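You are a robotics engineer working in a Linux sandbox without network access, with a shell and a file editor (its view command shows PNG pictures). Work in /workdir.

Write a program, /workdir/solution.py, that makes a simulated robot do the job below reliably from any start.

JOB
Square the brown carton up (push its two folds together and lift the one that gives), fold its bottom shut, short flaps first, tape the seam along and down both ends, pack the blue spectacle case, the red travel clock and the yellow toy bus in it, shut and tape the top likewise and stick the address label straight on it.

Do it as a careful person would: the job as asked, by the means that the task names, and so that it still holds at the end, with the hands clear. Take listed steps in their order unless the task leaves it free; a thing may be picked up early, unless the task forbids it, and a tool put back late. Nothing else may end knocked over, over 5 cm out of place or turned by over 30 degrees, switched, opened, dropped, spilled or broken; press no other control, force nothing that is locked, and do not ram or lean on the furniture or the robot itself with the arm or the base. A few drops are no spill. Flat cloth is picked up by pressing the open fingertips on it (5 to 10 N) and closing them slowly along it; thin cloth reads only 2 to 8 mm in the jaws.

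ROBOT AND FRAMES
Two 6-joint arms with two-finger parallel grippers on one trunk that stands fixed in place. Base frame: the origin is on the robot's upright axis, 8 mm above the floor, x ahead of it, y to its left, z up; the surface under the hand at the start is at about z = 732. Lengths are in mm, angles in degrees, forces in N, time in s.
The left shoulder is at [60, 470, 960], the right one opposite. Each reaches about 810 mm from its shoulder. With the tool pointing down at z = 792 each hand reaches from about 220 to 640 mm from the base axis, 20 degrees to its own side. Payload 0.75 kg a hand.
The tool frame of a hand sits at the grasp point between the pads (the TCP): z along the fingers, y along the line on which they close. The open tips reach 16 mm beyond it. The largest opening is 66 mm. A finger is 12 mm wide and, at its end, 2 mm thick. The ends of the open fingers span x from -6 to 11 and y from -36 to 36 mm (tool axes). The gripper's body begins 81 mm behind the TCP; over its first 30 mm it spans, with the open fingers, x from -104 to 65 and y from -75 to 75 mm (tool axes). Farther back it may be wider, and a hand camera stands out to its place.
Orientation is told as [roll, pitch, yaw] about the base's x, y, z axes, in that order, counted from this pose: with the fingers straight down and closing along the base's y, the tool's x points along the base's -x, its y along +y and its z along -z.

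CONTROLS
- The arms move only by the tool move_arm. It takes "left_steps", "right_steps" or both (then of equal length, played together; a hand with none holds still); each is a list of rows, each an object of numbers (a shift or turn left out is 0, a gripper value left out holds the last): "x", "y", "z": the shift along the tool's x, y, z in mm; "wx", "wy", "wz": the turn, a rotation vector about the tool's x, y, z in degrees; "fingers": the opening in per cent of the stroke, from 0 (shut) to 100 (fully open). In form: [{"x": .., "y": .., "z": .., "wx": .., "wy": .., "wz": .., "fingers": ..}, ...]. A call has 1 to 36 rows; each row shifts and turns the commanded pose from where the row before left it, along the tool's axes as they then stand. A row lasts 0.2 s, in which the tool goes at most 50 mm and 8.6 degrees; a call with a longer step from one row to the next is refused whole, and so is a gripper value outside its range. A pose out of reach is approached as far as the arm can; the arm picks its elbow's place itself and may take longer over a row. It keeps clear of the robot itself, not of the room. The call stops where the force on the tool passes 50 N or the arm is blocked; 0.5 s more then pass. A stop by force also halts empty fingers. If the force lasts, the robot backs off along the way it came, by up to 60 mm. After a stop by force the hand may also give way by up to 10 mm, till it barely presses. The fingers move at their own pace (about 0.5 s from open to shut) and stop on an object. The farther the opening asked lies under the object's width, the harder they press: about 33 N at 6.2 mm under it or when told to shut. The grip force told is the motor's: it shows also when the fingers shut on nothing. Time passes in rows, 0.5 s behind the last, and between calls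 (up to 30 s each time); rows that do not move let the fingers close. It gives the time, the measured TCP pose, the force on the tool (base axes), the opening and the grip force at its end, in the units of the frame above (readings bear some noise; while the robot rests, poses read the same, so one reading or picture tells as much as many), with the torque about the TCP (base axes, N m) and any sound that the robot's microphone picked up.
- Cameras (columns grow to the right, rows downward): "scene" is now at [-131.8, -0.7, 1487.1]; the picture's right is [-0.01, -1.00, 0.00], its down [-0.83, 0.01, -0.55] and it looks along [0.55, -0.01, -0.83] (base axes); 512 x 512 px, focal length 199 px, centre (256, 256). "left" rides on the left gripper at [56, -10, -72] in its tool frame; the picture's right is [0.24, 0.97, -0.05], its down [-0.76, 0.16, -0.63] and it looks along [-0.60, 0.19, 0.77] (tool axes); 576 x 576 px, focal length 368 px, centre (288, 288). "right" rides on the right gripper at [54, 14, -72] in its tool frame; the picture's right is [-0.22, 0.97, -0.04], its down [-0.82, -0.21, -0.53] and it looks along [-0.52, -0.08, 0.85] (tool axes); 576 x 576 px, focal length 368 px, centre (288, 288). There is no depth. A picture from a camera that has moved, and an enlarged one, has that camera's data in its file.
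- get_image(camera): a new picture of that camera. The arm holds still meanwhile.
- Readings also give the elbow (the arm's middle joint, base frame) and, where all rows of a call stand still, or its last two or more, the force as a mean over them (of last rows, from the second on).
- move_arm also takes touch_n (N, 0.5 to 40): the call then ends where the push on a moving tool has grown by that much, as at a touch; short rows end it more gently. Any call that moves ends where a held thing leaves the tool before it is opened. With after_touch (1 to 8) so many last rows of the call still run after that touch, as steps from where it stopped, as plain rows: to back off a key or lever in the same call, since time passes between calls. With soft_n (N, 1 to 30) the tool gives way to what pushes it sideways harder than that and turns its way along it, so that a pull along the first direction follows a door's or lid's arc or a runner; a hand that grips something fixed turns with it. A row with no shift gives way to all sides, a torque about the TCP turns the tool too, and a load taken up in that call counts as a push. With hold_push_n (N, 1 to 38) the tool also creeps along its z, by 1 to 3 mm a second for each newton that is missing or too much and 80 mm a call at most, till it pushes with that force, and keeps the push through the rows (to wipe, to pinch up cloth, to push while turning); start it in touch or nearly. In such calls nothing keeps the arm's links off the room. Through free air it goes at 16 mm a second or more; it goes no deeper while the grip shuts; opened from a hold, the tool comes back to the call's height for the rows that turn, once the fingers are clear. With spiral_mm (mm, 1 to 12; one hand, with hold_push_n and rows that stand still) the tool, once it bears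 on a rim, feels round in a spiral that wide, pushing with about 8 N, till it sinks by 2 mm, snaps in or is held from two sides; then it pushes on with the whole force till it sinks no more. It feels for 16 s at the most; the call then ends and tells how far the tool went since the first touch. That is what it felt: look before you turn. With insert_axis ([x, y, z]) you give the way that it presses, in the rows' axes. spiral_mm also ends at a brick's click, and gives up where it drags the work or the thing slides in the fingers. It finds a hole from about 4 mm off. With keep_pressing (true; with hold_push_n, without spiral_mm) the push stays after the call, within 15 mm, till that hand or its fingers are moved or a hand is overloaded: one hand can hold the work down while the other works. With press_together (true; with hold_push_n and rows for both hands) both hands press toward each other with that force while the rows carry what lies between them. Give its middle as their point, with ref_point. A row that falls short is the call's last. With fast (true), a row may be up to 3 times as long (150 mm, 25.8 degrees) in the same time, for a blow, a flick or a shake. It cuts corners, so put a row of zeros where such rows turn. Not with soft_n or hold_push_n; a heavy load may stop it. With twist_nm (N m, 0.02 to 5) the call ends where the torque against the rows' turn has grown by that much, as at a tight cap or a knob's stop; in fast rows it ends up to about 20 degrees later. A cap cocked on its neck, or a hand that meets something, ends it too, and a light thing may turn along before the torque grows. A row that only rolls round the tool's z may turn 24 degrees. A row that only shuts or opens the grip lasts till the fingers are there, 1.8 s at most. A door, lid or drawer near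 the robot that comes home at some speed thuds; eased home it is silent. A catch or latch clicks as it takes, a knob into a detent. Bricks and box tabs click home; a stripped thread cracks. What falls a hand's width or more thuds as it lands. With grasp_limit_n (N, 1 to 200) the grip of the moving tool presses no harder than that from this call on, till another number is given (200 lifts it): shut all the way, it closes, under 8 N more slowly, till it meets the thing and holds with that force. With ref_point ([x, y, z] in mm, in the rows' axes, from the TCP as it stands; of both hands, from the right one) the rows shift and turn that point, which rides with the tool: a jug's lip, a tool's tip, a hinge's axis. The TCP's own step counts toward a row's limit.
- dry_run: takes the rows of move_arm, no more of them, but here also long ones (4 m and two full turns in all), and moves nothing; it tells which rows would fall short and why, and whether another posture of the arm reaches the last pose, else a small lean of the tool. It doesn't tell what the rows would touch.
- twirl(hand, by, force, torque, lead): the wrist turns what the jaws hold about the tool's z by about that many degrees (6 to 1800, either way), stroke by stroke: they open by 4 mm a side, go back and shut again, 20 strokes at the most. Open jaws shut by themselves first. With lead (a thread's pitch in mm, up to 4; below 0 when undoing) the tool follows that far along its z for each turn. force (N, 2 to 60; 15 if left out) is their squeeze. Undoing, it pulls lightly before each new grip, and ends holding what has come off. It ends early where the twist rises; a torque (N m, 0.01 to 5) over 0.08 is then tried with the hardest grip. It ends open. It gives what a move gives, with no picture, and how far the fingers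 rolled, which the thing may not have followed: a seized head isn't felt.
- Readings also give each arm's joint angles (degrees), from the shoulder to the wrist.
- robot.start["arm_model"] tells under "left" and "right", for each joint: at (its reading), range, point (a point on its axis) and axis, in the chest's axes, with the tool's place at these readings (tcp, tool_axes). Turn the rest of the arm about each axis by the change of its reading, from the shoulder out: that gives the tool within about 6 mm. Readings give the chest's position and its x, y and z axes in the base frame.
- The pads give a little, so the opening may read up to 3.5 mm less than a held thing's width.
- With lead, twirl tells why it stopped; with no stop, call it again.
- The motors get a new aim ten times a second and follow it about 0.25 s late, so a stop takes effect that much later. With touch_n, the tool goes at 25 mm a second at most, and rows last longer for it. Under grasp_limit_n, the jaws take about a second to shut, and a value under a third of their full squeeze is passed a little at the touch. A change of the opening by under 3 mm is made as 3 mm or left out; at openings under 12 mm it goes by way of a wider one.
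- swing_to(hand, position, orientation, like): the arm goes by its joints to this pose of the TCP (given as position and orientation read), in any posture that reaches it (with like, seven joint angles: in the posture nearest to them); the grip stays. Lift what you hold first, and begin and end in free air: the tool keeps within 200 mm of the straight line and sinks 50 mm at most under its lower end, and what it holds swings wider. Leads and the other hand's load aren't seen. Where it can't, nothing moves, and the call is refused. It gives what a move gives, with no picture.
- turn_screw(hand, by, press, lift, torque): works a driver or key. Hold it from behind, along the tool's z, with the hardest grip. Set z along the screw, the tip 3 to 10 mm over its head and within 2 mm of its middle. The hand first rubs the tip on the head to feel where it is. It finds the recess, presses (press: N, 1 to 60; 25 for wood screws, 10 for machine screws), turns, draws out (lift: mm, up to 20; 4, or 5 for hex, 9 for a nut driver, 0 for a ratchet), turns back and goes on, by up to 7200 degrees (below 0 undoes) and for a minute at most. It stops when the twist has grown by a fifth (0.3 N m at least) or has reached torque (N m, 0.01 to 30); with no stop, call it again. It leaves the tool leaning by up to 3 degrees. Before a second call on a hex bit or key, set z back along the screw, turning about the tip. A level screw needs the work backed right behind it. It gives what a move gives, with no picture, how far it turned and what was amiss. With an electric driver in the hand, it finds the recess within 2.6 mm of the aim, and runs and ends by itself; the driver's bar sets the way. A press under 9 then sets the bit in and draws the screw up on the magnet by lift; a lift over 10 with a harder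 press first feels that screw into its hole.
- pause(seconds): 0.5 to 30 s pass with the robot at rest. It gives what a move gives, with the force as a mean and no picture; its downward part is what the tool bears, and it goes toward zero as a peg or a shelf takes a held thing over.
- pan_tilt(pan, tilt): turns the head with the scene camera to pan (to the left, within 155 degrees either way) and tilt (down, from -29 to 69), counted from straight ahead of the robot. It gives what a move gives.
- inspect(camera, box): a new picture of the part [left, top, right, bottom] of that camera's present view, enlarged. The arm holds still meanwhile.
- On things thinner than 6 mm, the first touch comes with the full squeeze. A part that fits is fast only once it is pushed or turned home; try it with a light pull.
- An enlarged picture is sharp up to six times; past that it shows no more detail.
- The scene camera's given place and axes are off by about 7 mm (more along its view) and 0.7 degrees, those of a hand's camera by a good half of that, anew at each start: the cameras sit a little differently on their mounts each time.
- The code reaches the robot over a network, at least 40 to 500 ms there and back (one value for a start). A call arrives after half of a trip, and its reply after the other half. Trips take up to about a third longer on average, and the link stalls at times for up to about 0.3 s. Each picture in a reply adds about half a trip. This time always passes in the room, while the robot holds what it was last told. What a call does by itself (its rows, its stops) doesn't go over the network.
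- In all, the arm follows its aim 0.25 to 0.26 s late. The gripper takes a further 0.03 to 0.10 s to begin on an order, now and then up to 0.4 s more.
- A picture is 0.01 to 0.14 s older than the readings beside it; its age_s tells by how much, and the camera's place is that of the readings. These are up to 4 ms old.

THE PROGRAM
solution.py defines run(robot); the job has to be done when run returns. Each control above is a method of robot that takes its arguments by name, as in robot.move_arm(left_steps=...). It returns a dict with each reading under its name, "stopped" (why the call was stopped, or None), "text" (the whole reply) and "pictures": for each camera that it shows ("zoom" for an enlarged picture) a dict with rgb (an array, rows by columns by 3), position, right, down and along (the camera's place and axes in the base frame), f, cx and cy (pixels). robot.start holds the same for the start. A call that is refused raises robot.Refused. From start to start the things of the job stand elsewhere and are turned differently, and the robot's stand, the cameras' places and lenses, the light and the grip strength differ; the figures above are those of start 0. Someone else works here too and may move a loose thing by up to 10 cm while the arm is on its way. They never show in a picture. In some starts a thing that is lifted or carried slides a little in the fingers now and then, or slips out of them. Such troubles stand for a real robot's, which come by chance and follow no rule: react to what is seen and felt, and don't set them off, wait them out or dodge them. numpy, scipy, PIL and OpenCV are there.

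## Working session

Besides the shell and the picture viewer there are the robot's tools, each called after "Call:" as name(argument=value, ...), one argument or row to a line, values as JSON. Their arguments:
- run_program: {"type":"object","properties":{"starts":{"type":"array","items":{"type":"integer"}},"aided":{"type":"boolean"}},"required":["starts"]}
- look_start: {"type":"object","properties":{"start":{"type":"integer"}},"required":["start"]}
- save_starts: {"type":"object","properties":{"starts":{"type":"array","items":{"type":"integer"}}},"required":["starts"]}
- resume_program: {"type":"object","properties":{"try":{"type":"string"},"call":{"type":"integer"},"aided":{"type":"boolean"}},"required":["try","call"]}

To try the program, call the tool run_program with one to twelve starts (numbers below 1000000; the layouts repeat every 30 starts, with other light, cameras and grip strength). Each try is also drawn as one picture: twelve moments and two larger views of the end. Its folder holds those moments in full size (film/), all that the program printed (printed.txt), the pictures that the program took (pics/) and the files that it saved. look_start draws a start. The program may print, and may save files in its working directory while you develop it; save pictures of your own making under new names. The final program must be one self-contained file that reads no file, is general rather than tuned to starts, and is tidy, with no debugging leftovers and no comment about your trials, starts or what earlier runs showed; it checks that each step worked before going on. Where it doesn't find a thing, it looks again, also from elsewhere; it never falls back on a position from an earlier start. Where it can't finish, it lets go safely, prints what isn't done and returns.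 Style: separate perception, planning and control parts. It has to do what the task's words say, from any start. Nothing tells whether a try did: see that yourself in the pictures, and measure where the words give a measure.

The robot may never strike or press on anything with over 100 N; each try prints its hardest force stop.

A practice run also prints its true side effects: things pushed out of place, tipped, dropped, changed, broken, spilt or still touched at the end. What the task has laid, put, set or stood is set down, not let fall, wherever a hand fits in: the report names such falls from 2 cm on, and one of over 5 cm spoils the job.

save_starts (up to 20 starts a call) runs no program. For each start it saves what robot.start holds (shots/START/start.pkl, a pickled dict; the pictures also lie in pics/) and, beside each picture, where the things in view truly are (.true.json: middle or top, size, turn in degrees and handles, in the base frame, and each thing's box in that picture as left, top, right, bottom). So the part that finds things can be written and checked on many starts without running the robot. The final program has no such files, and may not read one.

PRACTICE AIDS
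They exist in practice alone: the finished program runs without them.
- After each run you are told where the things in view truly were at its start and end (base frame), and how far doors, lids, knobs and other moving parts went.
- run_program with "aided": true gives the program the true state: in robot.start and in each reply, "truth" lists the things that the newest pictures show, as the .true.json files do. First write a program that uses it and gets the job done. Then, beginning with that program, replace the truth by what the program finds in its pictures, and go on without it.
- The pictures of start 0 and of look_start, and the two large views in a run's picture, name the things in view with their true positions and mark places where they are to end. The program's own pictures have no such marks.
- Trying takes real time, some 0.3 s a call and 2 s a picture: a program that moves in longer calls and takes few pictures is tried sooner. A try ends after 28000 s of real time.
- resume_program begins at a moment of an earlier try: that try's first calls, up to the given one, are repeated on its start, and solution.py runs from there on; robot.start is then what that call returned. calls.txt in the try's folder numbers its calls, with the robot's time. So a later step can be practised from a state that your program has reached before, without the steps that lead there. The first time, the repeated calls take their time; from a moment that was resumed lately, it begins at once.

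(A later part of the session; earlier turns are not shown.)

```bash
cd /workdir && cat src/o_gun.py src/p_job.py src/q_job.py
```

```text
# ======================================================================================
# The job
# ======================================================================================

class GunHandling(Worker):
    """Taking the tape gun in the right hand, and putting it back."""

    gun_home, gun_is_out = None, False      # where the gun belongs, and whether it has been taken from there
    gun_taken = gun_seat = None             # the tool's pose in the gun's frame: as taken, and as last seen or felt

    def gun_is_home(self):
        gun, home = self.scene.things[GUN], self.gun_home
        return home and norm(gun.middle - home.middle) < 28 and gun.pose.gap(home.pose)[1] < 16

    def take_gun(self, grasp):
        gun = self.scene.things[GUN]
        self.straddle('right', GUN, gun_way(gun, grasp)[0], gun.kind.handle_width + 28)
        self.grasp('right', GUN, gun_load(grasp), gun.kind.handle_width)
        if not (self.gun_is_out or self.gun_is_home()):
            self.gun_home = gun
        self.gun_is_out, self.gun_taken, self.gun_seat = True, grasp, grasp
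        self.shift({'right': 50 * UP}, step=20)
        self.check_hold('right')

    def lay_gun(self, goal):
        tool, *away = gun_way(goal, self.gun_taken)
        self.travel('right', tool.shifted(50 * UP))
        self.set_down('right', tool, 11)
        self.release('right', min(self.arms['right'].width + 32, WIDEST))
        self.scene.things[GUN] = goal
        self.rig.move(step=15, right=away)

    def move_gun(self, plan):
        """Lay the gun elsewhere by a plan. If there is none, slide it to where it can be grasped."""
        if plan:
            grasp, goal = plan.option
            self.take_gun(grasp)
            return self.lay_gun(goal)
        pull = plan_gun_pull(self.scene, self.scene.things[GUN])
        if not pull:
            raise Trouble('the tape gun is out of reach')
        moved, way = pull.option
        self.drag({'right': way}, 11)
        self.scene.things[GUN] = moved

    def find_gun(self):
        """Find the gun. If it has fallen on another side than its plate, turn it back by one side."""
        self.park('left')
        scene, gun = self.scene, self.find(GUN)
        if gun.kind is GUN:
            return gun
        way = plan_toppling(scene, gun).option
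        if way:
            self.travel('right', way[0], 0)
            self.rig.move(step=8, touch_n=15, right=way)
            scene.things[GUN] = toppled(gun)
        else:
            kind = GUN_TIPPED if gun.kind is GUN_ON_FACE else gun.kind
            self.move_gun(plan_gun_rest(scene, carrying_grasps(scene, gun), kind,
                                        lambda moved: plan_toppling(scene, moved).slack))
        raise Mishap('the tape gun had to be turned over')

    @persistent
    def lay_gun_aside(self, spot):
        """Have the gun lie well away from a spot, till it is needed."""
        def slack(gun):
            return Blocks(gun.boxes()).gaps(spot[None]).min() / 50 - 2.8

        gun = self.find_gun()
        if not self.gun_is_out or slack(gun) < -0.4:
            self.move_gun(plan_gun_rest(self.scene, carrying_grasps(self.scene, gun), GUN, slack))
            self.find_gun()

    @persistent
    def wield_gun(self):
        """Hold the gun upright beside the carton and see how it sits in the jaws."""
        arm, scene = self.arms['right'], self.scene
        if 'right' not in self.held:
            gun = self.find_gun()
            plan = plan_gun_grasp(scene, gun)
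            if not plan:
                grasps = carrying_grasps(scene, gun)
                self.move_gun(plan_gun_rest(scene, grasps, GUN, lambda moved: gun_slack(scene, moved, gun_grasp()))
                              or plan_gun_rest(scene, grasps))
                raise Mishap('the tape gun had to be laid ready')
            self.take_gun(plan.option)
            self.pass_halt()
        self.travel('right', BESIDE_RIGHT_END.goal(scene.carton, self.gun_seat).pose)
        gun = self.from_elsewhere(lambda: scene.look_at_gun(arm.pose @ gun_grasp().inverse()))
        if gun:
            self.gun_seat = gun.inverse() @ arm.pose
            arm.load = gun_load(self.gun_seat)
        if not gun or taping_slack(scene.carton, scene.boxes(), self.gun_seat) <= 0:
            self.put_gun_down()
            raise Mishap('the tape gun has turned in the jaws')

    def pass_halt(self):
        halt = plan_gun_halt(self.scene, self.gun_seat)
        if halt:
            self.travel('right', halt.option)

    def put_gun_down(self):
        if 'right' in self.held:
            grasps = [self.gun_taken]
            plan = plan_gun_move(self.scene, grasps, self.gun_home) or plan_gun_rest(self.scene, grasps)
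            if not plan:
                raise Trouble('there is no place for the tape gun')
            self.pass_halt()
            self.lay_gun(plan.option[1])

    @persistent
    def put_gun_back(self):
        self.put_gun_down()
        scene, gun = self.scene, self.find_gun()
        if not self.gun_is_home():
            grasps, homing = (carrying_grasps(scene, each) for each in (gun, self.gun_home))
            self.move_gun(plan_gun_move(scene, grasps, self.gun_home)
                          or plan_gun_rest(scene, grasps, GUN, lambda moved: plan_gun_move(scene, homing, moved).slack)
                          or plan_gun_rest(scene, grasps))
            raise Mishap('the tape gun was not at its place')
        self.gun_is_out = False


class Squaring(GunHandling):
    """Opening the flat carton into a square tube."""

    undercut = 2.5      # how far under the right fold's crease the fingertips' edges take it

    def find_lying_carton(self):
        """Find the carton, however far it is open."""
        carton = self.find_carton(self.scene.carton, shear=90)
        return self.find_carton(carton._replace(corner=FLAT), shear=0) if FLAT < carton.corner < 7 else carton

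    def slide_flat_carton(self, place):
        """With both hands, or a part of the way with the right hand where the left cannot reach."""
        carton, boxes = self.scene.carton, self.scene.boxes()
        plans, other_hand = {}, []
        for side in SIDES:
            plans[side] = plan_drag(side, dragged_at(carton, side), dragged_at(place, side), boxes + other_hand)
            other_hand = [box for pose in plans[side].option or [] for box in hand_boxes(pose)]
        if plans['left'].slack < 0.5:
            place = carton._replace(base=carton.base.toward(place.base, 0.7))
            spots = [dragged_at(each, 'left').toward(dragged_at(each), 0.6) for each in (carton, place)]
            plans = {'right': plan_drag('right', *spots, boxes)}
        if not plans['right']:
            raise Trouble('the flat carton is out of reach')
        self.drag({side: plan.option for side, plan in plans.items()})
        self.scene.carton = place

    def make_room(self):
        """Bring the flat carton to where both hands can open it, with what is in the way put aside."""
        for _ in range(9):
            carton = self.find_lying_carton()
            plan = plan_flat_place(self.scene)
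            if plan.slack < 0.4 and not self.gun_is_out:
                better = plan_flat_place(self.scene.imagined(without=GUN))
                if better.slack > 1.5 * plan.slack:
                    self.lay_gun_aside(better.option[0].base.at((LENGTH + WIDTH) * EX))
                    continue
            place, in_the_way = plan.needed
            log('room', round(plan.slack, 2), f0([*(dragged_at(place).p - dragged_at(carton).p)[:2], place.base.yaw - carton.base.yaw]), *[k.name.split()[1] for k in in_the_way])
            if in_the_way:
                self.put_aside(in_the_way[0])
            elif place is not carton:
                self.slide_flat_carton(place)
            else:
                return carton
        raise Trouble('the flat carton does not come to where it can be opened')

    def press_folds(self, grips, carton, corners, force, down=0.0, step=10):
        """Lead the folds through some shapes of the carton while pushing them together.

        Till the carton is half open, the left fingertips also bear on the table."""
        goals = {side: [] for side in grips}
        for corner in corners:
            shape = carton._replace(corner=max(corner, carton.corner))
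            push = force * shape.tube.R @ unit(LENGTH * EX + WIDTH * shape.across)
            pushes = {'left': push * (1, 1, 0) - 8 * UP * (corner < HALF_OPEN), 'right': -push - down * UP}
            for side, grip in grips.items():
                goals[side].append(Goal(grip.pose(shape), None, pushes[side]))
        if not self.rig.move(step=step, rest=1, **goals):
            raise Mishap('the hands were stopped at the folds')

    def take_folds(self, grips, carton):
        """Feel for the table beside both folds, and slide the carton up against the left fingertips."""
        poses = {side: grip.pose(carton, 6, -6) for side, grip in grips.items()}
        self.rig.move(step=6, rest=1, **{side: [pose, Goal(pose, None, -4 * UP)] for side, pose in poses.items()})
        edges = {side: grip.edge(self.arms[side].pose) for side, grip in grips.items()}
        rises = {side: max(edges[side][2] - grip.edge(poses[side])[2], -3) for side, grip in grips.items()}
        if max(rises.values()) > 5:
            raise Mishap('a finger came down on the carton')
        left, right = grips['left']._replace(rise=rises['left']), grips['right']._replace(rise=rises['right'] - self.undercut)
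        slid = carton._replace(base=carton.base @ upright(carton.base.local(edges['left'])[0], 0, 0, 0))
        height = right.pose(slid).p[2]
        for _ in range(3):
            self.rig.move(step=3, right=[right.pose(carton, 6), right.pose(slid, -2)])
            error = self.arms['right'].pose.p[2] - height
            log('height', round(error, 1))
            if abs(error) < 1:
                break
            right = right._replace(rise=right.rise - error)
        grips = {'left': left, 'right': right}
        self.press_folds(grips, slid, [FLAT], 8, step=4)
        return grips, slid

    def open_folds(self, grips, carton):
        """Push the folds together and lift the right one, harder and harder till it gives."""
        opened = carton._replace(corner=max(carton.corner, 42))
        for force in (13, 17, 21):
            self.press_folds(grips, carton, [13], force, step=6)
            self.press_folds(grips, carton, [opened.corner], 9)
            span = norm(np.subtract(*(grip.edge(self.arms[side].pose) for side, grip in grips.items())))
            excess = span - norm(LENGTH * EX + WIDTH * opened.across)
            log('span', force, round(excess, 1))
            if abs(excess) < 14:
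                return
            if excess < 0:
                break
        else:
            self.press_folds(grips, carton, [FLAT], 5)
        self.undercut = np.clip(self.undercut - 1.3 * np.sign(excess), 0, 5)
        ways = {side: self.arms[side].pose.shifted(-SIDES[side] * 6 * carton.base.R[:, 0]) for side in SIDES}
        self.rig.move(step=10, **{side: [pose.shifted(3 * UP), pose.shifted(60 * UP)] for side, pose in ways.items()})
        raise Mishap('the folds do not give' if excess > 0 else 'a fold has slipped off the fingertips')

    def overbend(self, grips, carton):
        """Carry the right fold on, far past square, since the creases spring back."""
        right = {'right': grips['right']}
        backed = {'left': BACKSTOP, **right}
        self.press_folds({'left': BACKSTOP._replace(lean=grips['left'].lean), **right}, carton, [HALF_OPEN], 7)
        carton = plan_bending_place(self.scene, carton, grips['right'], self.scene.boxes()).option or carton
        self.scene.carton = carton._replace(corner=80.0)
        self.press_folds(backed, carton, (HALF_OPEN, 75, PAST_SQUARE), 7, down=2)
        self.press_folds(backed, carton, [PAST_SQUARE], 5, down=14)
        self.rig.move(left=[BACKSTOP.pose(carton, *away) for away in ((5, 20), (20, 100), (110, 140))])
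        self.press_folds(right, carton, (105, 120, OVERBENT), 4, down=12)
        self.rig.move(step=10, right=[grips['right'].pose(carton._replace(corner=corner), 0, up)
                                      for corner, up in ((125, 0), (110, 0), (95, 3), (85, 10), (85, 70))])

    @persistent
    def square_up(self):
        planned = self.make_room()
        grips = plan_opening(planned, self.scene.boxes()).needed
        self.travel_both({side: Goal(grip.pose(planned, 12, 35), FOLD_WIDTHS[side]) for side, grip in grips.items()})
        carton = self.find_carton(planned, shear=0)
        self.check_unmoved(carton.base, planned.base)
        grips, carton = self.take_folds(grips, carton)
        self.open_folds(grips, carton)
        self.overbend(grips, carton)
        if self.find_lying_carton().corner < 70:
            raise Mishap('the carton does not stay square')


class Folding(Squaring):
    """Standing the tube up, and bending its flaps."""

    def look_over(self, guess, **latitude):
        """Find the carton with both hands out of the way."""
        self.scene.carton = guess
        self.park(*SIDES)
        return self.find_carton(guess, **latitude)

    @persistent
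    def stand_up(self):
        """Lift the lying carton by a flap and stand it on its other end."""
        def slacks(site, boxes):
            yield plan_squeeze(site._replace(corner=90.0), boxes, 0 if site.under else 180).slack
            yield from (filling_slacks if site.under else closing_slacks)(scene, site._replace(corner=90.0), boxes)
            yield plan_lift_by_flap(carton, site.base, boxes).slack

        scene, carton = self.scene, self.look_over(self.scene.carton, shear=20, shapes=self.scene.carton.tumbled())
        if not carton.lying:
            return
        site = self.clear_site([carton._replace(base=base, lying=False) for base in sites(scene.table)], slacks)
        near, grasp, lifted, above, down = plan_lift_by_flap(carton, site.base, scene.boxes()).needed
        self.travel('right', near, 50)
        self.check_unmoved(self.find_carton(carton).tube, carton.tube)
        self.rig.move(step=10, right=grasp)
        self.grasp('right', Carton, Load.held_by(down, [site.box], CARTON_WEIGHT), BOARD)
        self.rig.move(step=15, right=lifted)
        self.check_hold('right')
        self.travel('right', above)
        self.set_down('right', down, 21)
        self.release('right', 40)
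        self.withdraw('right', 60)
        if self.look_over(site, shear=20, bend=15, shapes=site.tumbled()).lying:
            raise Mishap('the carton has fallen over')

    def squeeze(self, holds, force=0.0, step=14, **manner):
        goals = {side: [hold.goal(side, force, **manner) for hold in holds] for side in SIDES}
        if not self.rig.move(step=step, turn=5, **goals):
            raise Mishap('the hands were stopped at the carton')

    def carry(self, site):
        """Take the standing carton between both hands and set it down on a site."""
        carton = self.scene.carton
        first, *between, last = plan_carrying(carton, site, self.scene.boxes()).needed
        self.travel_both({side: first.raised(40).goal(side, off=18, spread=False) for side in SIDES})
        self.check_unmoved(self.find_carton(carton, shear=0).base, carton.base)
        for force, off, step in ((0, 18, 14), (0, 0, 6), (SQUEEZE, 0, 5)):
            self.squeeze([first], force, step, off=off, spread=False)
        self.squeeze([first, first.raised(15)], SQUEEZE, step=5)
        self.squeeze(between, SQUEEZE)
        for height in range(15, -12, -5):
            self.squeeze([last.raised(height)], SQUEEZE, step=6)
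            if max(arm.shortfall[2] for arm in self.arms.values()) < -3:
                break
        self.scene.carton = site
        self.squeeze([last.raised(height + 3)], step=6)
        self.squeeze([last, last.raised(60)], off=18)
        self.look_over(site, bend=15, shapes=site.tumbled() if carton.under != site.under else ())

    def bring_to_site(self, options, needs):
        """Have the carton stand at the first of some options at which needs(scene, carton, boxes) are met."""
        def slacks(site, boxes):
            if site is not carton:
                yield plan_squeeze(site, boxes, 0).slack
            yield from needs(self.scene, site, boxes)
            if site is not carton:
                yield 2 * plan_carrying(carton, site, boxes).slack

        carton = self.scene.carton
        site = self.clear_site(options, slacks)
        if site is not carton:
            self.carry(site)

    def settle(self, needs):
        """The carton, after it has been carried elsewhere if some needs are not met where it stands."""
        for _ in range(4):
            carton = self.scene.carton
            if least(functools.partial(needs, self.scene, boxes=self.scene.boxes()))(carton) > 0:
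                return carton
            self.bring_to_site([carton] + [carton._replace(base=base) for base in sites(self.scene.table)], needs)
        raise Trouble('the carton does not come to where it can be worked on')

    def push_through(self, ways):
        """Lead both hands through their goals, pushing harder with one that trails. At a jam they go back."""
        efforts = dict.fromkeys(SIDES, 1.0)
        for index in range(1, len(ways['left'])):
            goals = {side: way[index] for side, way in ways.items()}
            for _ in range(4):
                moved = self.rig.move(step=9, **{side: goal._replace(push=efforts[side] * goal.push)
                                                 for side, goal in goals.items()})
                trails = {side: self.arms[side].shortfall @ unit(goal.push) for side, goal in goals.items()
                          if norm(goal.push[:2]) > 0.2 * norm(goal.push)}
                slow = [side for side, trail in trails.items() if trail > 9 and efforts[side] < 2.1]
                if not (moved and slow):
                    break
                efforts.update({side: efforts[side] + 0.3 for side in slow})
            if not moved or max(trails.values(), default=0) > 24:
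                self.rig.move(step=9, **{side: way[:max(index - 1, 1)][::-1] for side, way in ways.items()})
                return False
        return True

    def bend_flaps(self, planner, needs, rests, pinches=None):
        """Carry out a stroke of both hands, whose last two goals lead away again; gives the angles of the flaps.

        `rests` tells at what angles it should leave which flaps."""
        carton = self.settle(needs)
        ways = planner(carton, self.scene.boxes()).needed
        self.travel_both({side: way[0] for side, way in ways.items()})
        self.check_unmoved(self.find_carton(carton, shear=0).base, carton.base)
        flaps = carton.flaps
        if self.push_through({side: way[:-2] for side, way in ways.items()}):
            flaps = vec(*[rests.get(k, angle) for k, angle in enumerate(flaps)])
            if pinches:
                self.rig.grip(**pinches)
                self.rig.grip(**dict.fromkeys(pinches, WIDEST))
            self.rig.move(step=12, **{side: way[-2:] for side, way in ways.items()})
        self.scene.carton = carton._replace(flaps=np.min([carton.flaps, flaps, np.zeros(4)], 0))
        self.park(*SIDES)
        return self.find_carton(carton._replace(flaps=flaps, corner=89.0), bend=100).flaps[list(rests)]

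    @persistent
    def pinch_short_flaps(self, pinches):
        """Fold both flaps in and pinch one or both far past square, so that they stay down."""
        rests = {k: 90 if side in pinches else max(self.scene.carton.flaps[k], 58) for side, k in SHORT_FLAPS.items()}
        angles = self.bend_flaps(functools.partial(plan_short_flaps, pinching=pinches), closing_slacks, rests, pinches)
        if angles.min() < 35:
            raise Mishap('a short flap has not gone in')
        return angles

    def fold_short_flaps(self):
        """The bottom's must not rise inside. Of the top's, only one can be pinched past what is packed."""
        for attempt, allowed in enumerate((1, 3, 5, 8, 11, 16)):
            carton = self.scene.carton
            if carton.under:
                lacking = 90 - self.pinch_short_flaps({'right' if attempt % 3 == 2 else 'left': 8 if attempt else 11}).max()
            else:
                pinches = {side: 14 if 45 < carton.flaps[k] < 86 else 19 for side, k in SHORT_FLAPS.items()}
                lacking = np.maximum(90 - self.pinch_short_flaps(pinches), 0).sum() - 6
            if lacking < allowed:
                return
        raise Trouble('the short flaps do not stay down')

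    @persistent
    def fold_long_flaps(self):
        """False if they jam against the short ones."""
        flaps = self.scene.carton.flaps
        holder = min(SIDES, key=lambda side: flaps[SHORT_FLAPS[side]])
        if self.scene.carton.under and max(flaps[[FRONT, BACK]]) < 28:
            planner = functools.partial(plan_first_long_flap, holder=holder)
            if self.bend_flaps(planner, closing_slacks, {LONG_FLAPS[OTHER[holder]]: FOLDED}).max() < 28:
                return False
        angles = self.bend_flaps(plan_long_flaps, closing_slacks, {FRONT: FOLDED, BACK: FOLDED})
        if angles.min() < 34 and angles.max() > 20:
            raise Mishap('the long flaps do not stay in')
        return angles.max() > 20

    @persistent
    def fold_shut(self):
        self.fold_short_flaps()
        if not self.fold_long_flaps():
            raise Mishap('the long flaps jam')

    @persistent
    def spread_flaps(self):
        if self.bend_flaps(plan_spreading, filling_slacks, {FRONT: SPREAD, BACK: SPREAD}).max() > SPREAD + 11:
            raise Mishap('the long flaps do not stay apart')

    @persistent
    def turn_over(self):
        if not self.look_over(self.scene.carton, shapes=self.scene.carton.tumbled()).under:
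            self.bring_to_site([Carton.standing(base, 90.0) for base in sites(self.scene.table)], filling_slacks)
        if not self.scene.carton.under:
            raise Mishap('the carton has not come round')
        if self.scene.carton.lying:
            self.stand_up()
```

```bash
cd /workdir && cat src/r_job.py src/y_main.py src/h_plan.py
```

```text
class Taping(Folding):
    """Taping the seam with the gun in the right hand, while the left holds the carton."""

    half_taped = False

    def hold_down(self, planner):
        """Press on the long flaps with the left hand till they lie flat."""
        above, down = planner(self.scene.carton, self.scene.boxes()).needed
        self.travel('left', above.pose, above.width)
        for more in (0, 6, 12):
            self.rig.move(step=8, rest=1, left=down._replace(push=down.push - more * UP))
            if abs(self.arms['left'].shortfall[2]) < 6:
                return
        raise Mishap('the long flaps do not lie flat')

    def press_roller(self, tracks, effort):
        """Roll along some tracks; correct the gun's seat by where the carton is felt, and tell by how much."""
        arm, carton = self.arms['right'], self.scene.carton
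        rolled = self.rig.move(step=6, turn=3, right=[track.goal(carton, self.gun_seat, effort) for track in tracks])
        self.check_hold('right')
        gun, inward = arm.pose @ self.gun_seat.inverse(), tracks[-1].inward(carton)
        sunk = tracks[-1].sunk(carton, gun)
        felt = gun.shifted(-sunk * inward)
        log('sunk', round(sunk, 1), f0(felt.at(ROLLER) - arm.pose.at(arm.load.contact)))
        aside = norm(np.cross(arm.shortfall, inward))
        if not rolled or aside > 18 or norm(felt.at(ROLLER) - arm.pose.at(arm.load.contact)) > 28:
            raise Mishap('the roller has left its way')
        self.gun_seat = felt.inverse() @ arm.pose
        return sunk

    def roll_along(self, stretches):
        """Go over each stretch again, and harder, if the roller has hardly borne or no tape is heard to come off."""
        for stretch in stretches:
            self.rig.heard.clear()
            if self.press_roller(stretch, 1.0) > 4 or 'rip' not in self.rig.heard:
                for _ in range(2):
                    if self.press_roller(stretch[-2:], 1.2) < 4:
                        break

    def cut_tape(self):
        for track in CUTS:
            if 'snap' not in self.rig.heard[-1:]:
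                self.rig.move(step=8, turn=2, right=track.goal(self.scene.carton, self.gun_seat, 0.7))

    @persistent
    def draw_tape(self):
        scene = self.scene
        if self.half_taped:
            self.park('left')
            shapes = [scene.carton._replace(flaps=vec(angle, 90, angle, 90)) for angle in (FOLDED, 90)]
            self.find_carton(scene.carton, ['left'], shear=0, shapes=shapes)
        if least(functools.partial(closing_slacks, scene, boxes=scene.boxes(but=[GUN])))(scene.carton) <= 0:
            if self.gun_is_out:
                self.put_gun_back()
            self.settle(closing_slacks)
        carton = scene.carton
        self.wield_gun()
        self.travel('left', *plan_seam_hold(carton, scene.boxes()).needed[0][:2])
        self.check_unmoved(self.find_carton(carton, ['left'], shear=0).base, carton.base)
        scene.carton, self.half_taped = carton, True
        self.hold_down(plan_seam_hold)
        self.rig.move(step=12, right=[track.goal(carton, self.gun_seat) for track in ONTO_RIGHT_END])
        self.roll_along(UP_AND_OVER)
        scene.carton = carton = carton._replace(flaps=np.full(4, 90.0))
        self.shift({'left': 30 * UP}, step=10)
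        self.hold_down(plan_side_hold)
        self.roll_along(ON_AND_DOWN)
        self.cut_tape()
        self.rig.move(step=16, right=[track.goal(carton, self.gun_seat) for track in BACK_OVER])
        self.shift({'left': 30 * UP}, step=10)
        self.half_taped = False

    def check_tape(self):
        plan = plan_end_view(self.look_over(self.scene.carton), self.scene.boxes())
        if not self.scene.seam_is_taped():
            raise Mishap('the tape has gaps')
        if plan:
            self.travel('right', plan.option, WIDEST)
            if not shows_tape(self.rig.hand_view('right'), self.scene.carton, RIGHT_END):
                raise Mishap('the tape does not reach down the right end')

    @persistent
    def tape_seam(self):
        self.draw_tape()
        self.put_gun_back()
        self.check_tape()


class Packing(Taping):
    """Putting the items in."""

    @persistent
    def pack_item(self, kind):
        scene = self.scene
        if self.scene.is_packed(kind):
            scene.taken.add(kind)
            return
        self.settle(filling_slacks)
        plan = plan_packing(scene, self.find(kind))
        if not plan:
            self.put_aside(kind)
            raise Mishap(f'the {kind.name} had to be laid ready')
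        thing, lean = plan.option
        grasp = item_grasp(thing, lean)
        self.pick_up(thing, grasp)
        for _ in range(3):
            planned = scene.carton
            if packing_slack(planned, scene.fixtures(), thing, lean) <= 0:
                self.put_down(thing, thing.pose, grasp)
                raise Mishap('the carton has been moved out of reach')
            high, entering, low, tool = packing_way(planned, thing, lean)
            self.travel('left', high)
            if self.find_carton(planned, shear=0).base.gap(planned.base)[0] < 10 and not self.stood_back:
                break
        self.rig.move(step=12, left=[entering, low])
        self.check_hold('left')
        self.set_down('left', tool, 16)
        self.release('left', min(self.arms['left'].width + 11, WIDEST))
        self.rig.move(step=10, left=[tool.shifted(35 * packed_pose(planned, thing, lean).R[:, 2]), entering, high])
        self.look_over(planned)
        if not scene.is_packed(kind):
            raise Mishap(f'the {kind.name} is not in the carton')
        scene.taken.add(kind)

    def pack(self):
        for kind in ITEMS:
            self.pack_item(kind)


class Labelling(Packing):
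    """Sticking the label on: the left hand lays it down, the right one presses it."""

    @persistent
    def take_label(self):
        self.look_over(self.scene.carton)
        self.find(LABEL)
        grip = plan_label(self.scene, self.settle(labelling_slacks), self.scene.boxes()).needed
        near, before, *onto, peeled, lifted = grip.taking(self.scene)
        self.travel('left', near, 30)
        if self.scene.is_gone(LABEL):
            raise Mishap('the label is not where it was')
        self.rig.move(step=6, left=[before, *onto])
        self.rig.grip(left=0)
        self.rig.move(step=6, left=[peeled, lifted])
        return grip

    def bring_label(self, grip):
        """Carry the label to above its place on the carton; gives that place."""
        for _ in range(3):
            carton, boxes = self.scene.carton, self.scene.boxes()
            if min(laying_slack(carton, boxes, grip), plan_smoothing(carton, boxes).slack) <= 0:
                raise Trouble('the carton has been moved out of reach')
            self.arms['left'].load = HELD_LABEL
            self.travel('left', grip.laying(carton.rim @ LABEL_PLACE)[0])
            self.arms['left'].load = NO_LOAD
            if self.find_carton(carton, ['right'], shear=0).base.gap(carton.base)[0] < 10:
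                break
        return self.scene.carton.rim @ LABEL_PLACE

    @persistent
    def lay_label(self):
        """Lay the label on the carton, anew if it lies askew; gives the poses by which the hand lets go of it."""
        grip = self.take_label()
        aim = place = self.bring_label(grip)
        for tries_left in (2, 1, 0):
            self.rig.move(step=5, left=grip.laying(aim))
            seen = self.from_elsewhere(lambda: self.scene.look_at_label(place))
            if seen and (abs(seen.yaw - place.yaw) < 3 or not tries_left):
                return grip.leaving(aim)
            self.rig.move(step=5, left=grip.laying(aim)[::-1])
            if not seen:
                raise Mishap('the label has not come along')
            aim = place @ seen.inverse() @ aim

    def dab(self, spots, width, stay=False):
        """Press both right fingertips on the label at some spots along it."""
        carton = self.scene.carton
        axes = plan_smoothing(carton, self.scene.boxes()).needed
        goals = [Goal(tip_pose((carton.rim @ LABEL_PLACE).at((x, 0, height)), axes), width, -force * UP)
                 for x in spots for height, force in ((9, 0), (0, 0), (0, 10), (0, 10), (0, 10), (0, 0), (9, 0))]
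        if norm(self.arms['right'].tip - goals[0].pose.p) > 60:
            self.travel('right', goals[0].pose.shifted(40 * UP), width)
        self.rig.move(step=8, right=goals[:-2] if stay else goals)

    def stick_label(self):
        leaving = self.lay_label()
        self.dab((40, 14, -8), 44, stay=True)
        self.rig.grip(left=9)
        self.rig.move(step=4, left=leaving)
        self.shift({'right': 9 * UP}, step=8)
        self.dab(steps(48, 16), 54)
        self.dab(-steps(48, 16), 18)
        self.withdraw('right', 60)
        place = self.look_over(self.scene.carton).rim @ LABEL_PLACE
        seen = self.from_elsewhere(lambda: self.scene.look_at_label(place))
        if not seen or abs(seen.yaw - place.yaw) > 5:
            raise Trouble('the label does not lie straight on the carton')


class Job(Labelling):
    """The steps of the job in their order."""

    STEPS = [('get_ready', 'finding the things'),
             ('square_up', 'squaring the carton up'),
             ('stand_up', 'standing it up'),
             ('shut_bottom', 'folding its bottom shut'),
             ('tape_bottom', 'taping the bottom'),
             ('turn_over', 'turning it over'),
             ('spread_flaps', 'spreading its top flaps'),
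             ('pack', 'packing the spectacle case, the toy bus and the travel clock'),
             ('shut_top', 'folding the top shut'),
             ('tape_top', 'taping the top'),
             ('stick_label', 'sticking the address label on')]

    shut_top = shut_bottom = Folding.fold_shut
    tape_top = tape_bottom = Taping.tape_seam

    def lower_loads(self):
        for side in list(self.held):
            arm = self.arms[side]
            self.rig.move(step=5, touch_n=8, **{side: arm.aim.shifted((self.scene.table - arm.tip[2]) * UP)})
            self.release(side, min(arm.width + 12, WIDEST))
            self.withdraw(side, 80)

    def let_go(self):
        """Put down what the hands hold and take them clear, as far as that can be done."""
        parking = [functools.partial(self.park, side) for side in SIDES]
        for action in [self.back_off, self.put_gun_down, self.lower_loads, self.back_off, *parking]:
            with contextlib.suppress(Trouble, self.rig.robot.Refused):
                action()


def run(robot):
    job = Job(robot)
    for done, (step, _) in enumerate(Job.STEPS):
        try:
            getattr(job, step)()
        except (Trouble, robot.Refused) as trouble:
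            if done:
                job.let_go()
            print(f'Stopped, since {trouble}. Not done: ' + '; '.join(text for _, text in Job.STEPS[done:]) + '.')
            return
    print('The parcel is packed, taped and labelled.')
# ======================================================================================
# Planning: room for an arm
# ======================================================================================

def around(*ranges):
    """All combinations of some values, each range given with its best value first; the best come first."""
    ranks = grid(*[np.arange(len(values)) for values in ranges])
    order = np.argsort(((ranks / np.maximum(ranks.max(0), 2)) ** 2).sum(1), kind='stable')
    return [tuple(values[k] for values, k in zip(ranges, rank)) for rank in ranks[order]]


def either_way(reach, step):
    return sorted(steps(reach, step), key=abs)


class Choice(namedtuple('Choice', 'option slack')):
    """An option with its slack: 1 or more is ample, at 0 or less it will not do and the choice is false."""

    def __bool__(self):
        return bool(self.slack > 0)

    @property
    def needed(self):
        """The option, where the job cannot go on without one."""
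        if not self:
            raise Trouble('there is no room for the hands')
        return self.option


def best_of(options, slack):
    """The first option with ample slack. The more fair ones have been seen, the less will do."""
    best, fair = Choice(None, 0.0), 0
    for option in options:
        choice = Choice(option, slack(option))
        best = max(best, choice, key=lambda each: each.slack)
        if best.slack * (1 + fair / 4) >= 1:
            break
        fair += bool(choice)
    return best


def least(slacks):
    """Make one slack of those that a generator yields, ending at the first that will not do."""
    def slack(option):
        lowest = 1.0
        for value in slacks(option):
            lowest = min(lowest, float(value))
            if lowest <= 0:
                break
        return lowest
    return slack


class Room:
    """What one arm, with its hand and its load, has to keep clear of."""

    def __init__(self, side, boxes, width=WIDEST, load=NO_LOAD):
        self.arm, self.blocks = Kinematics(side), Blocks(boxes)
        self.hand = np.vstack([hand_points(round(width))] + [edge_points(box.corners(), 35) for box in load.boxes])

    def gaps(self, q):
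        tool, joints, _ = self.arm.chain(q)
        ends = link_box(joints[2], joints[3], 32).corners()
        forearm = np.linspace(ends[::2], ends[1::2], 8).reshape(-1, 3)
        return self.blocks.gaps(np.vstack([tool.at(self.hand), forearm]))

    def slack(self, way, gap=12.0):
        """1 or more where a way is well within reach and clear by the gap, 0 or less where it is not at all."""
        angles = [self.arm.inverse(goal.pose) for goal in as_goals(way)]
        slack = min(map(self.arm.margin, angles)) / 12
        if slack <= 0 or np.abs(np.diff(angles, axis=0)).max(initial=0) > 170:
            return 0.0
        return min(slack, min(self.gaps(q).min() for q in angles) / gap)

    def choose(self, options, gap=12.0):
        """The best of some ways."""
        return best_of(options, lambda way: self.slack(way, gap))

    def _raised(self, q, shift):
        raised = self.arm.inverse(self.arm.forward(q).shifted(shift), q)
        raised[2] = max(raised[2], CRANK + 20)
        return raised if self.arm.margin(raised) > 0 and np.abs(raised - q).max() < 60 else vec(*raised[:3], *q[3:])

    def _detours(self, start, goal):
        yield []
        for lift in (50, 100, 170, 250):
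            first, last = self._raised(start, lift * UP), self._raised(goal, lift * UP)
            yield from ([last], [first], [first, last])
        chance = np.random.default_rng(0)
        for _ in range(150):
            first, middle, last = (self._raised(q, chance.uniform((-spread, -spread, 0), (spread, spread, 2 * spread)))
                                   for q, spread in ((start, 60), ((start + goal) / 2, 170), (goal, 60)))
            yield [first, middle, last]

    def _spaced(self, corners):
        path = []
        for a, b in zip(corners, corners[1:]):
            poses = [self.arm.forward(q) for q in np.linspace(a, b, 5)]
            rows = max(np.max(np.divide(p.gap(n), (32, 6.4))) for p, n in zip(poses, poses[1:])) * 4
            path += list(np.linspace(a, b, int(max(rows, np.abs(b - a).max() / 12)) + 2)[1:])
        return path

    def route(self, start, pose):
        """Poses that lead from some joint angles to a pose, giving all things a berth."""
        goal = self.arm.inverse(pose)
        ends = [(self.arm.forward(q).p, self.gaps(q)) for q in (start, goal)]

        def is_clear(q, slope, berth):
            here = self.arm.forward(q).p
            needed = np.min([gaps - 5 + slope * norm(here - end) for end, gaps in ends], 0)
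            return (self.gaps(q) >= np.minimum(needed, berth)).all()

        for care in ((0.25, 30), (0, 30), (0, 14), (0, 3)):
            for detour in self._detours(start, goal):
                path = self._spaced([start, *detour, goal])
                if all(is_clear(q, *care) for q in path):
                    return [self.arm.forward(q) for q in path]
        raise Trouble(f'there is no free way for the {self.arm.side} hand')


def raised(side, pose, height):
    """A pose with the fingertips straight above another's, and the hand leaning as far as its reach asks."""
    arm, tip = Kinematics(side), pose.at(TIP) + height * UP
    outward = rot_z(heading(tip - arm.shoulder))
    poses = [tip_pose(tip, outward @ rot_y(-lean) @ outward.T @ pose.R) for lean in range(0, 25, 3)]
    return best_of(poses, lambda each: arm.margin(arm.inverse(each)) / 6).option or poses[0]


def choose_ways(ways, boxes, width=WIDEST):
    """For each hand the best of the ways that ways(side) yields."""
    chosen, slack = {}, 1.0
    for side in SIDES:
        choice = Room(side, boxes, width).choose(ways(side))
        if not choice:
            return choice
        chosen[side], slack = choice.option, min(slack, choice.slack)
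    return Choice(chosen, slack)
```

```bash
cd /workdir && cat src/i_plan_steps.py
```

```text
# ======================================================================================
# Planning: where the hands go in each step
# ======================================================================================

PARKED = {'left': tip_pose((250, 440, 1030), tool_axes(0, 10)),
          'right': tip_pose((270, -530, 1110), tool_axes(-15, 30))}
# Fingertips (x, y, z, facing, lean, roll) of the left and the right hand as they are shown to the camera.
SHOWN = [((400, 120, 880, 120, 20, 120), (360, -180, 880, 90, 20, 130)),
         ((330, 90, 880, 180, 20, 170), (320, -370, 880, 90, 20, 140)),
         ((300, -80, 880, -90, 40, -130), (300, -480, 880, 60, 40, 130)),
         ((250, 50, 1000, -150, 60, -170), (320, -200, 1000, 120, 20, 150)),
         ((390, 140, 880, -120, 40, -150), (250, -80, 1000, 90, 60, 140)),
         ((240, 190, 1000, -90, 20, -130), (350, -90, 880, 90, 40, 130)),
         ((300, 250, 880, -90, 40, -140), (260, -130, 1000, -120, 20, -120)),
         ((300, -60, 880, -90, 40, -130), (310, -510, 880, -120, 0, -70))]


def choose_place(scene, options, slacks):
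    """The first good place for the carton, and the items that have to be put aside for it.

    slacks(place, boxes) yields what has to hold. The first option is where the carton is, for which less will do."""
    def best(places, but):
        slack = least(functools.partial(slacks, boxes=scene.boxes(but)))
        return best_of(places, lambda place: slack(place) / (0.35 if place is options[0] else 0.8))

    free = best(options, ITEMS)
    if not free:
        return free
    as_it_is = best(options, ())
    if as_it_is.slack < min(free.slack, 0.8):
        in_the_way = [thing for thing in scene.lying(ITEMS)
                      if best([free.option], set(ITEMS) - {thing.kind}).slack < min(free.slack, 1)]
        if not as_it_is or all(plan_aside(scene, thing) or not plan_item_grasp(scene, thing) for thing in in_the_way):
            return free._replace(option=(free.option, [thing.kind for thing in in_the_way]))
    return as_it_is._replace(option=(as_it_is.option, []))


def from_above(pose):
    return [pose.shifted(65 * UP), pose.shifted(30 * UP), pose]


def plan_touch(scene, side, near):
    """A pose with the shut fingers on a free spot of the table."""
    places = scene.places(near, 200, 25)
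    places = places[scene.edge_distance(places) > 50]
    room = Room(side, scene.boxes() + [scene.carton.box], 0)
    return room.choose(([tip_pose(place, tool_axes(-45 * SIDES[side], 5))]
                        for place in sorted(places, key=lambda place: norm(place[:2] - near))), 35)


def plan_peek(scene, side, spot):
    """A pose from which a hand's camera sees a spot on the table that is hidden from the head's."""
    room = Room(side, scene.boxes() + [scene.carton.box, scene.top(-60)])
    axes = (tool_axes(-SIDES[side] * facing, lean) for facing, lean in around((105, 135, 75, 45), (-10, 5, -25)))
    return room.choose(([Pose(spot - each @ IN_SIGHT, each)] for each in axes), 30)


class FoldGrip(namedtuple('FoldGrip', 'side lean roll rise', defaults=[0.0])):
    """The upper edges of the fingertips, set into one of the lying carton's two folds or a little higher."""

    def edge(self, tool):
        return tool.at((8.2 if self.roll else -1.7, 0, TIP[2]))

    def pose(self, carton, back=0.0, up=0.0):
        """The tool's pose at the fold, or back and up from it; never lower than with the fingertips on the table."""
        sign = SIDES[self.side]
        spot = carton.tube.at(-sign * (LENGTH * EX + WIDTH * carton.across) / 2) + carton.base.R @ (-sign * back, 0, up)
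        spot[2] = max(spot[2], carton.base.p[2] + 10 * sin(self.lean)) + self.rise
        axes = tool_axes(carton.base.yaw + 90 - 90 * sign, self.lean, self.roll)
        return Pose(spot - self.edge(Pose(np.zeros(3), axes)), axes)


FOLD_GRIPS = {'left': [FoldGrip('left', lean, 0) for lean in (27, 25, 30)],
              'right': [FoldGrip('right', 20, 180), FoldGrip('right', 28, 0), FoldGrip('right', 15, 180)]}
FOLD_WIDTHS = {'left': 14, 'right': 44}
BACKSTOP = FoldGrip('left', 40, 0, 6)
HALF_OPEN, PAST_SQUARE, OVERBENT = 60.0, 91.0, 135.0


def plan_opening(carton, boxes):
    """How each hand takes its fold of the lying carton."""
    shapes = [carton._replace(corner=corner) for corner in (carton.corner, 35, HALF_OPEN)]
    grips, slack = {}, 1.0
    for side, options in FOLD_GRIPS.items():
        room = Room(side, boxes, FOLD_WIDTHS[side])
        choice = best_of(options, lambda grip: room.slack([grip.pose(carton, 10), *map(grip.pose, shapes)]))
        if not choice:
            return choice
        grips[side], slack = choice.option, min(slack, choice.slack)
    return Choice(grips, min(slack, Blocks([ROBOT_PLATE]).gaps(shapes[1].outline()).min() / 20 - 0.4))


@functools.lru_cache(maxsize=None)
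def sites(table):
    """Places for the standing carton within reach of both hands, the best first."""
    near = around(either_way(75, 15), either_way(80, 20), either_way(15, 5))
    far = around(either_way(80, 20), (0, -110, 110, -140, 150, 190, 230), (0, -15, -30, -45))
    return [upright(395 + x, y - 90, table, yaw - 44) for x, y, yaw in near + far]


def plan_lift_by_flap(carton, site, boxes):
    """Poses in which the right hand nears the lying carton's upper flap, pinches it, lifts it and stands it up."""
    def way(turn, tilt, roll):
        def pinch(shape, tilt=0):
            hinge = shape.hinge(BACK)
            return tip_pose(hinge.at((0, -2 - tilt / 4, 26)), hinge.R @ rot_x(tilt) @ tool_axes(0, 0, roll) @ rot_y(turn))

        grasp, down = pinch(carton, tilt), pinch(carton._replace(base=site, lying=False))
        return [grasp.shifted(carton.tube.R @ (0, 0, 60)), grasp, pinch(carton, 10).shifted(130 * UP),
                down.shifted(36 * UP), down]

    return Room('right', boxes, 50).choose(way(*values) for values in around(either_way(45, 15), (25, 35), (0, 180)))


def plan_bending_place(scene, carton, right, boxes):
    """The carton moved to where there is room to bend it past square and to pick it up."""
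    rooms = {side: Room(side, boxes, FOLD_WIDTHS[side]) for side in SIDES}
    site = upright(385, -125, scene.table, -42)

    def slacks(moved):
        shapes = [moved._replace(corner=corner) for corner in (HALF_OPEN, PAST_SQUARE, OVERBENT)]
        yield rooms['left'].slack([BACKSTOP.pose(moved)])
        yield scene.edge_distance(moved.middle) / 50 - 1.2
        yield rooms['left'].blocks.gaps(np.vstack([shape.outline() for shape in shapes])).min() / 12
        yield rooms['right'].slack([right.pose(shape) for shape in shapes])
        yield plan_lift_by_flap(shapes[1], site, boxes).slack

    return best_of((carton._replace(base=carton.base @ upright(x, y, 0, turn)) for x, y, turn in
                    around((0, 30, 60, 90), either_way(25, 25), either_way(12, 12))), least(slacks))


def plan_flat_place(scene):
    """Where the flat carton can be opened, as near as may be to where it lies."""
    carton, start = scene.carton, dragged_at(scene.carton)
    points = start.local(carton.outline())

    def slacks(moved, boxes):
        blocks = Blocks(boxes)
        yield Kinematics('left').margin(Kinematics('left').inverse(FOLD_GRIPS['left'][-1].pose(moved))) / 12
        yield scene.edge_distance(moved.base.at([(0, 0, 0), (LENGTH + WIDTH, 0, 0)])).min() / 40 - 1.5
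        needed = np.minimum(blocks.gaps(start.at(points)) - 3, 7)
        yield all((blocks.gaps(start.toward(dragged_at(moved), share).at(points)) >= needed - brushing).all()
                  for share, brushing in ((1, 0), (0.5, 10), (0.75, 10), (0.25, 10)))
        opening = plan_opening(moved, boxes)
        yield opening.slack - 0.1
        yield plan_bending_place(scene, moved, opening.option['right'], boxes).slack

    options = [carton._replace(base=upright(x, y, scene.table, yaw))
               for x, y, yaw in grid(range(300, 460, 20), range(-180, 130, 20), range(-110, -45, 5))]
    options.sort(key=lambda moved: np.dot(start.gap(dragged_at(moved)), (1, 3)))
    return choose_place(scene, [carton] + options, slacks)


def dragged_at(carton, side='right'):
    return carton.base @ upright(30 if side == 'left' else LENGTH - 15, 0, 9, 0)


def plan_drag(side, start, end, boxes):
    """Poses for a hand that comes down on something, slides it from frame to frame under its fingertips and rises."""
    radial = heading((start.p + end.p) / 2 - Kinematics(side).shoulder)
    spots = [start.p + 30 * UP, *np.linspace(start.p, end.p, 4), end.p + 25 * UP]
    return Room(side, boxes, 0).choose([tip_pose(spot, tool_axes(radial - SIDES[side] * turn, lean, roll)) for spot in spots]
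                                       for lean, turn, roll in around((20, 30, 10, 40, 50), (30, 0, -30), (0, 60, -60)))


def item_grasp(thing, lean, cant=0.0):
    """The tool's pose, in an item's frame, that takes it across its width."""
    axes = rot_x(cant) @ tool_axes(0, lean)
    height = max({CASE: 11.0, BUS: 20.0, CLOCK: 6.0}[thing.kind], 3 + 35 * abs(sin(cant)) + 5 * abs(sin(lean)))
    return tip_pose(height * UP + 9 * axes[:, 2] * (1, 1, 0), axes)


def room_for_item(scene, thing):
    return Room('left', scene.boxes(but=[thing.kind]) + [scene.carton.box, scene.top(12)])


def is_under_label(scene, thing):
    return scene.overhang.distance(thing.outline() + 60 * UP).min() < 2


def plan_item_grasp(scene, thing):
    """Any grasp, in the item's frame, with which the left hand can pick it up."""
    if is_under_label(scene, thing):
        return Choice(None, 0.0)
    room = room_for_item(scene, thing)
    grasps = (thing.pose.inverse() @ alike.pose @ item_grasp(thing, *tilt)
              for tilt in around(either_way(40, 10), either_way(10, 10)) for alike in thing.turns())
    return best_of(grasps, lambda grasp: room.slack(from_above(thing.pose @ grasp), 6))


def resting_slacks(scene, thing, gap):
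    """What has to hold for a thing to lie on the table, apart from the rest and in view."""
    blocks, points = Blocks(scene.boxes(but=[thing.key]) + [scene.carton.box]), thing.outline()
    yield scene.edge_distance(points).min() / 30 - 0.5
    yield blocks.gaps(points).min() / gap - 0.6
    yield blocks.hide(EYE, points).mean() < 0.2


def plan_aside(scene, thing):
    """A grasp for the left hand, and a free place for the item well away from the work."""
    grasp = plan_item_grasp(scene, thing)
    if not grasp:
        return grasp
    room = room_for_item(scene, thing)

    def slacks(moved):
        yield from resting_slacks(scene, moved, 25)
        yield room.slack(from_above(moved.pose @ grasp.option))
        yield max(room.slack(from_above(alike.pose @ item_grasp(thing, 25))) for alike in moved.turns())

    places = sorted(scene.places((380, 300), 200, 25), key=lambda place: norm(place[:2] - (360, 330)))
    moved = best_of((thing._replace(pose=upright(*place, thing.pose.yaw + turn))
                     for place in places for turn in either_way(75, 25)), least(slacks))
    return moved and Choice((grasp.option, moved.option.pose), min(grasp.slack, moved.slack))


def plan_pull(scene, thing, side='left', graspable=None):
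    """Where a thing that cannot be picked up is to be slid, and a hand's poses for that."""
    boxes, part = scene.boxes(but=[thing.key]) + [scene.carton.box], thing.boxes()[0]
    blocks, points = Blocks(boxes), thing.outline()
    top = part.pose @ upright(*(part.low + part.high)[:2] / 2, part.high[2], 0)
    needed = np.minimum(blocks.gaps(points) - 2, 10)

    def slacks(shift):
        yield from resting_slacks(scene, thing._replace(pose=thing.pose.shifted(shift)), 15)
        yield all((blocks.gaps(points + share * shift) >= needed).all() for share in (0.2, 0.4, 0.6, 0.8))
        yield plan_drag(side, top, top.shifted(shift), boxes).slack
        short = thing._replace(pose=thing.pose.shifted(shift - 12 * unit(shift)))
        yield graspable(short) if graspable else plan_item_grasp(scene, short).slack

    shift = best_of((rot_z(way) @ EX * far for far in (60, 100, 140, 190) for way in range(0, 360, 20)), least(slacks))
    return shift and shift._replace(option=(thing._replace(pose=thing.pose.shifted(shift.option)),
                                            plan_drag(side, top, top.shifted(shift.option), boxes).option))
```

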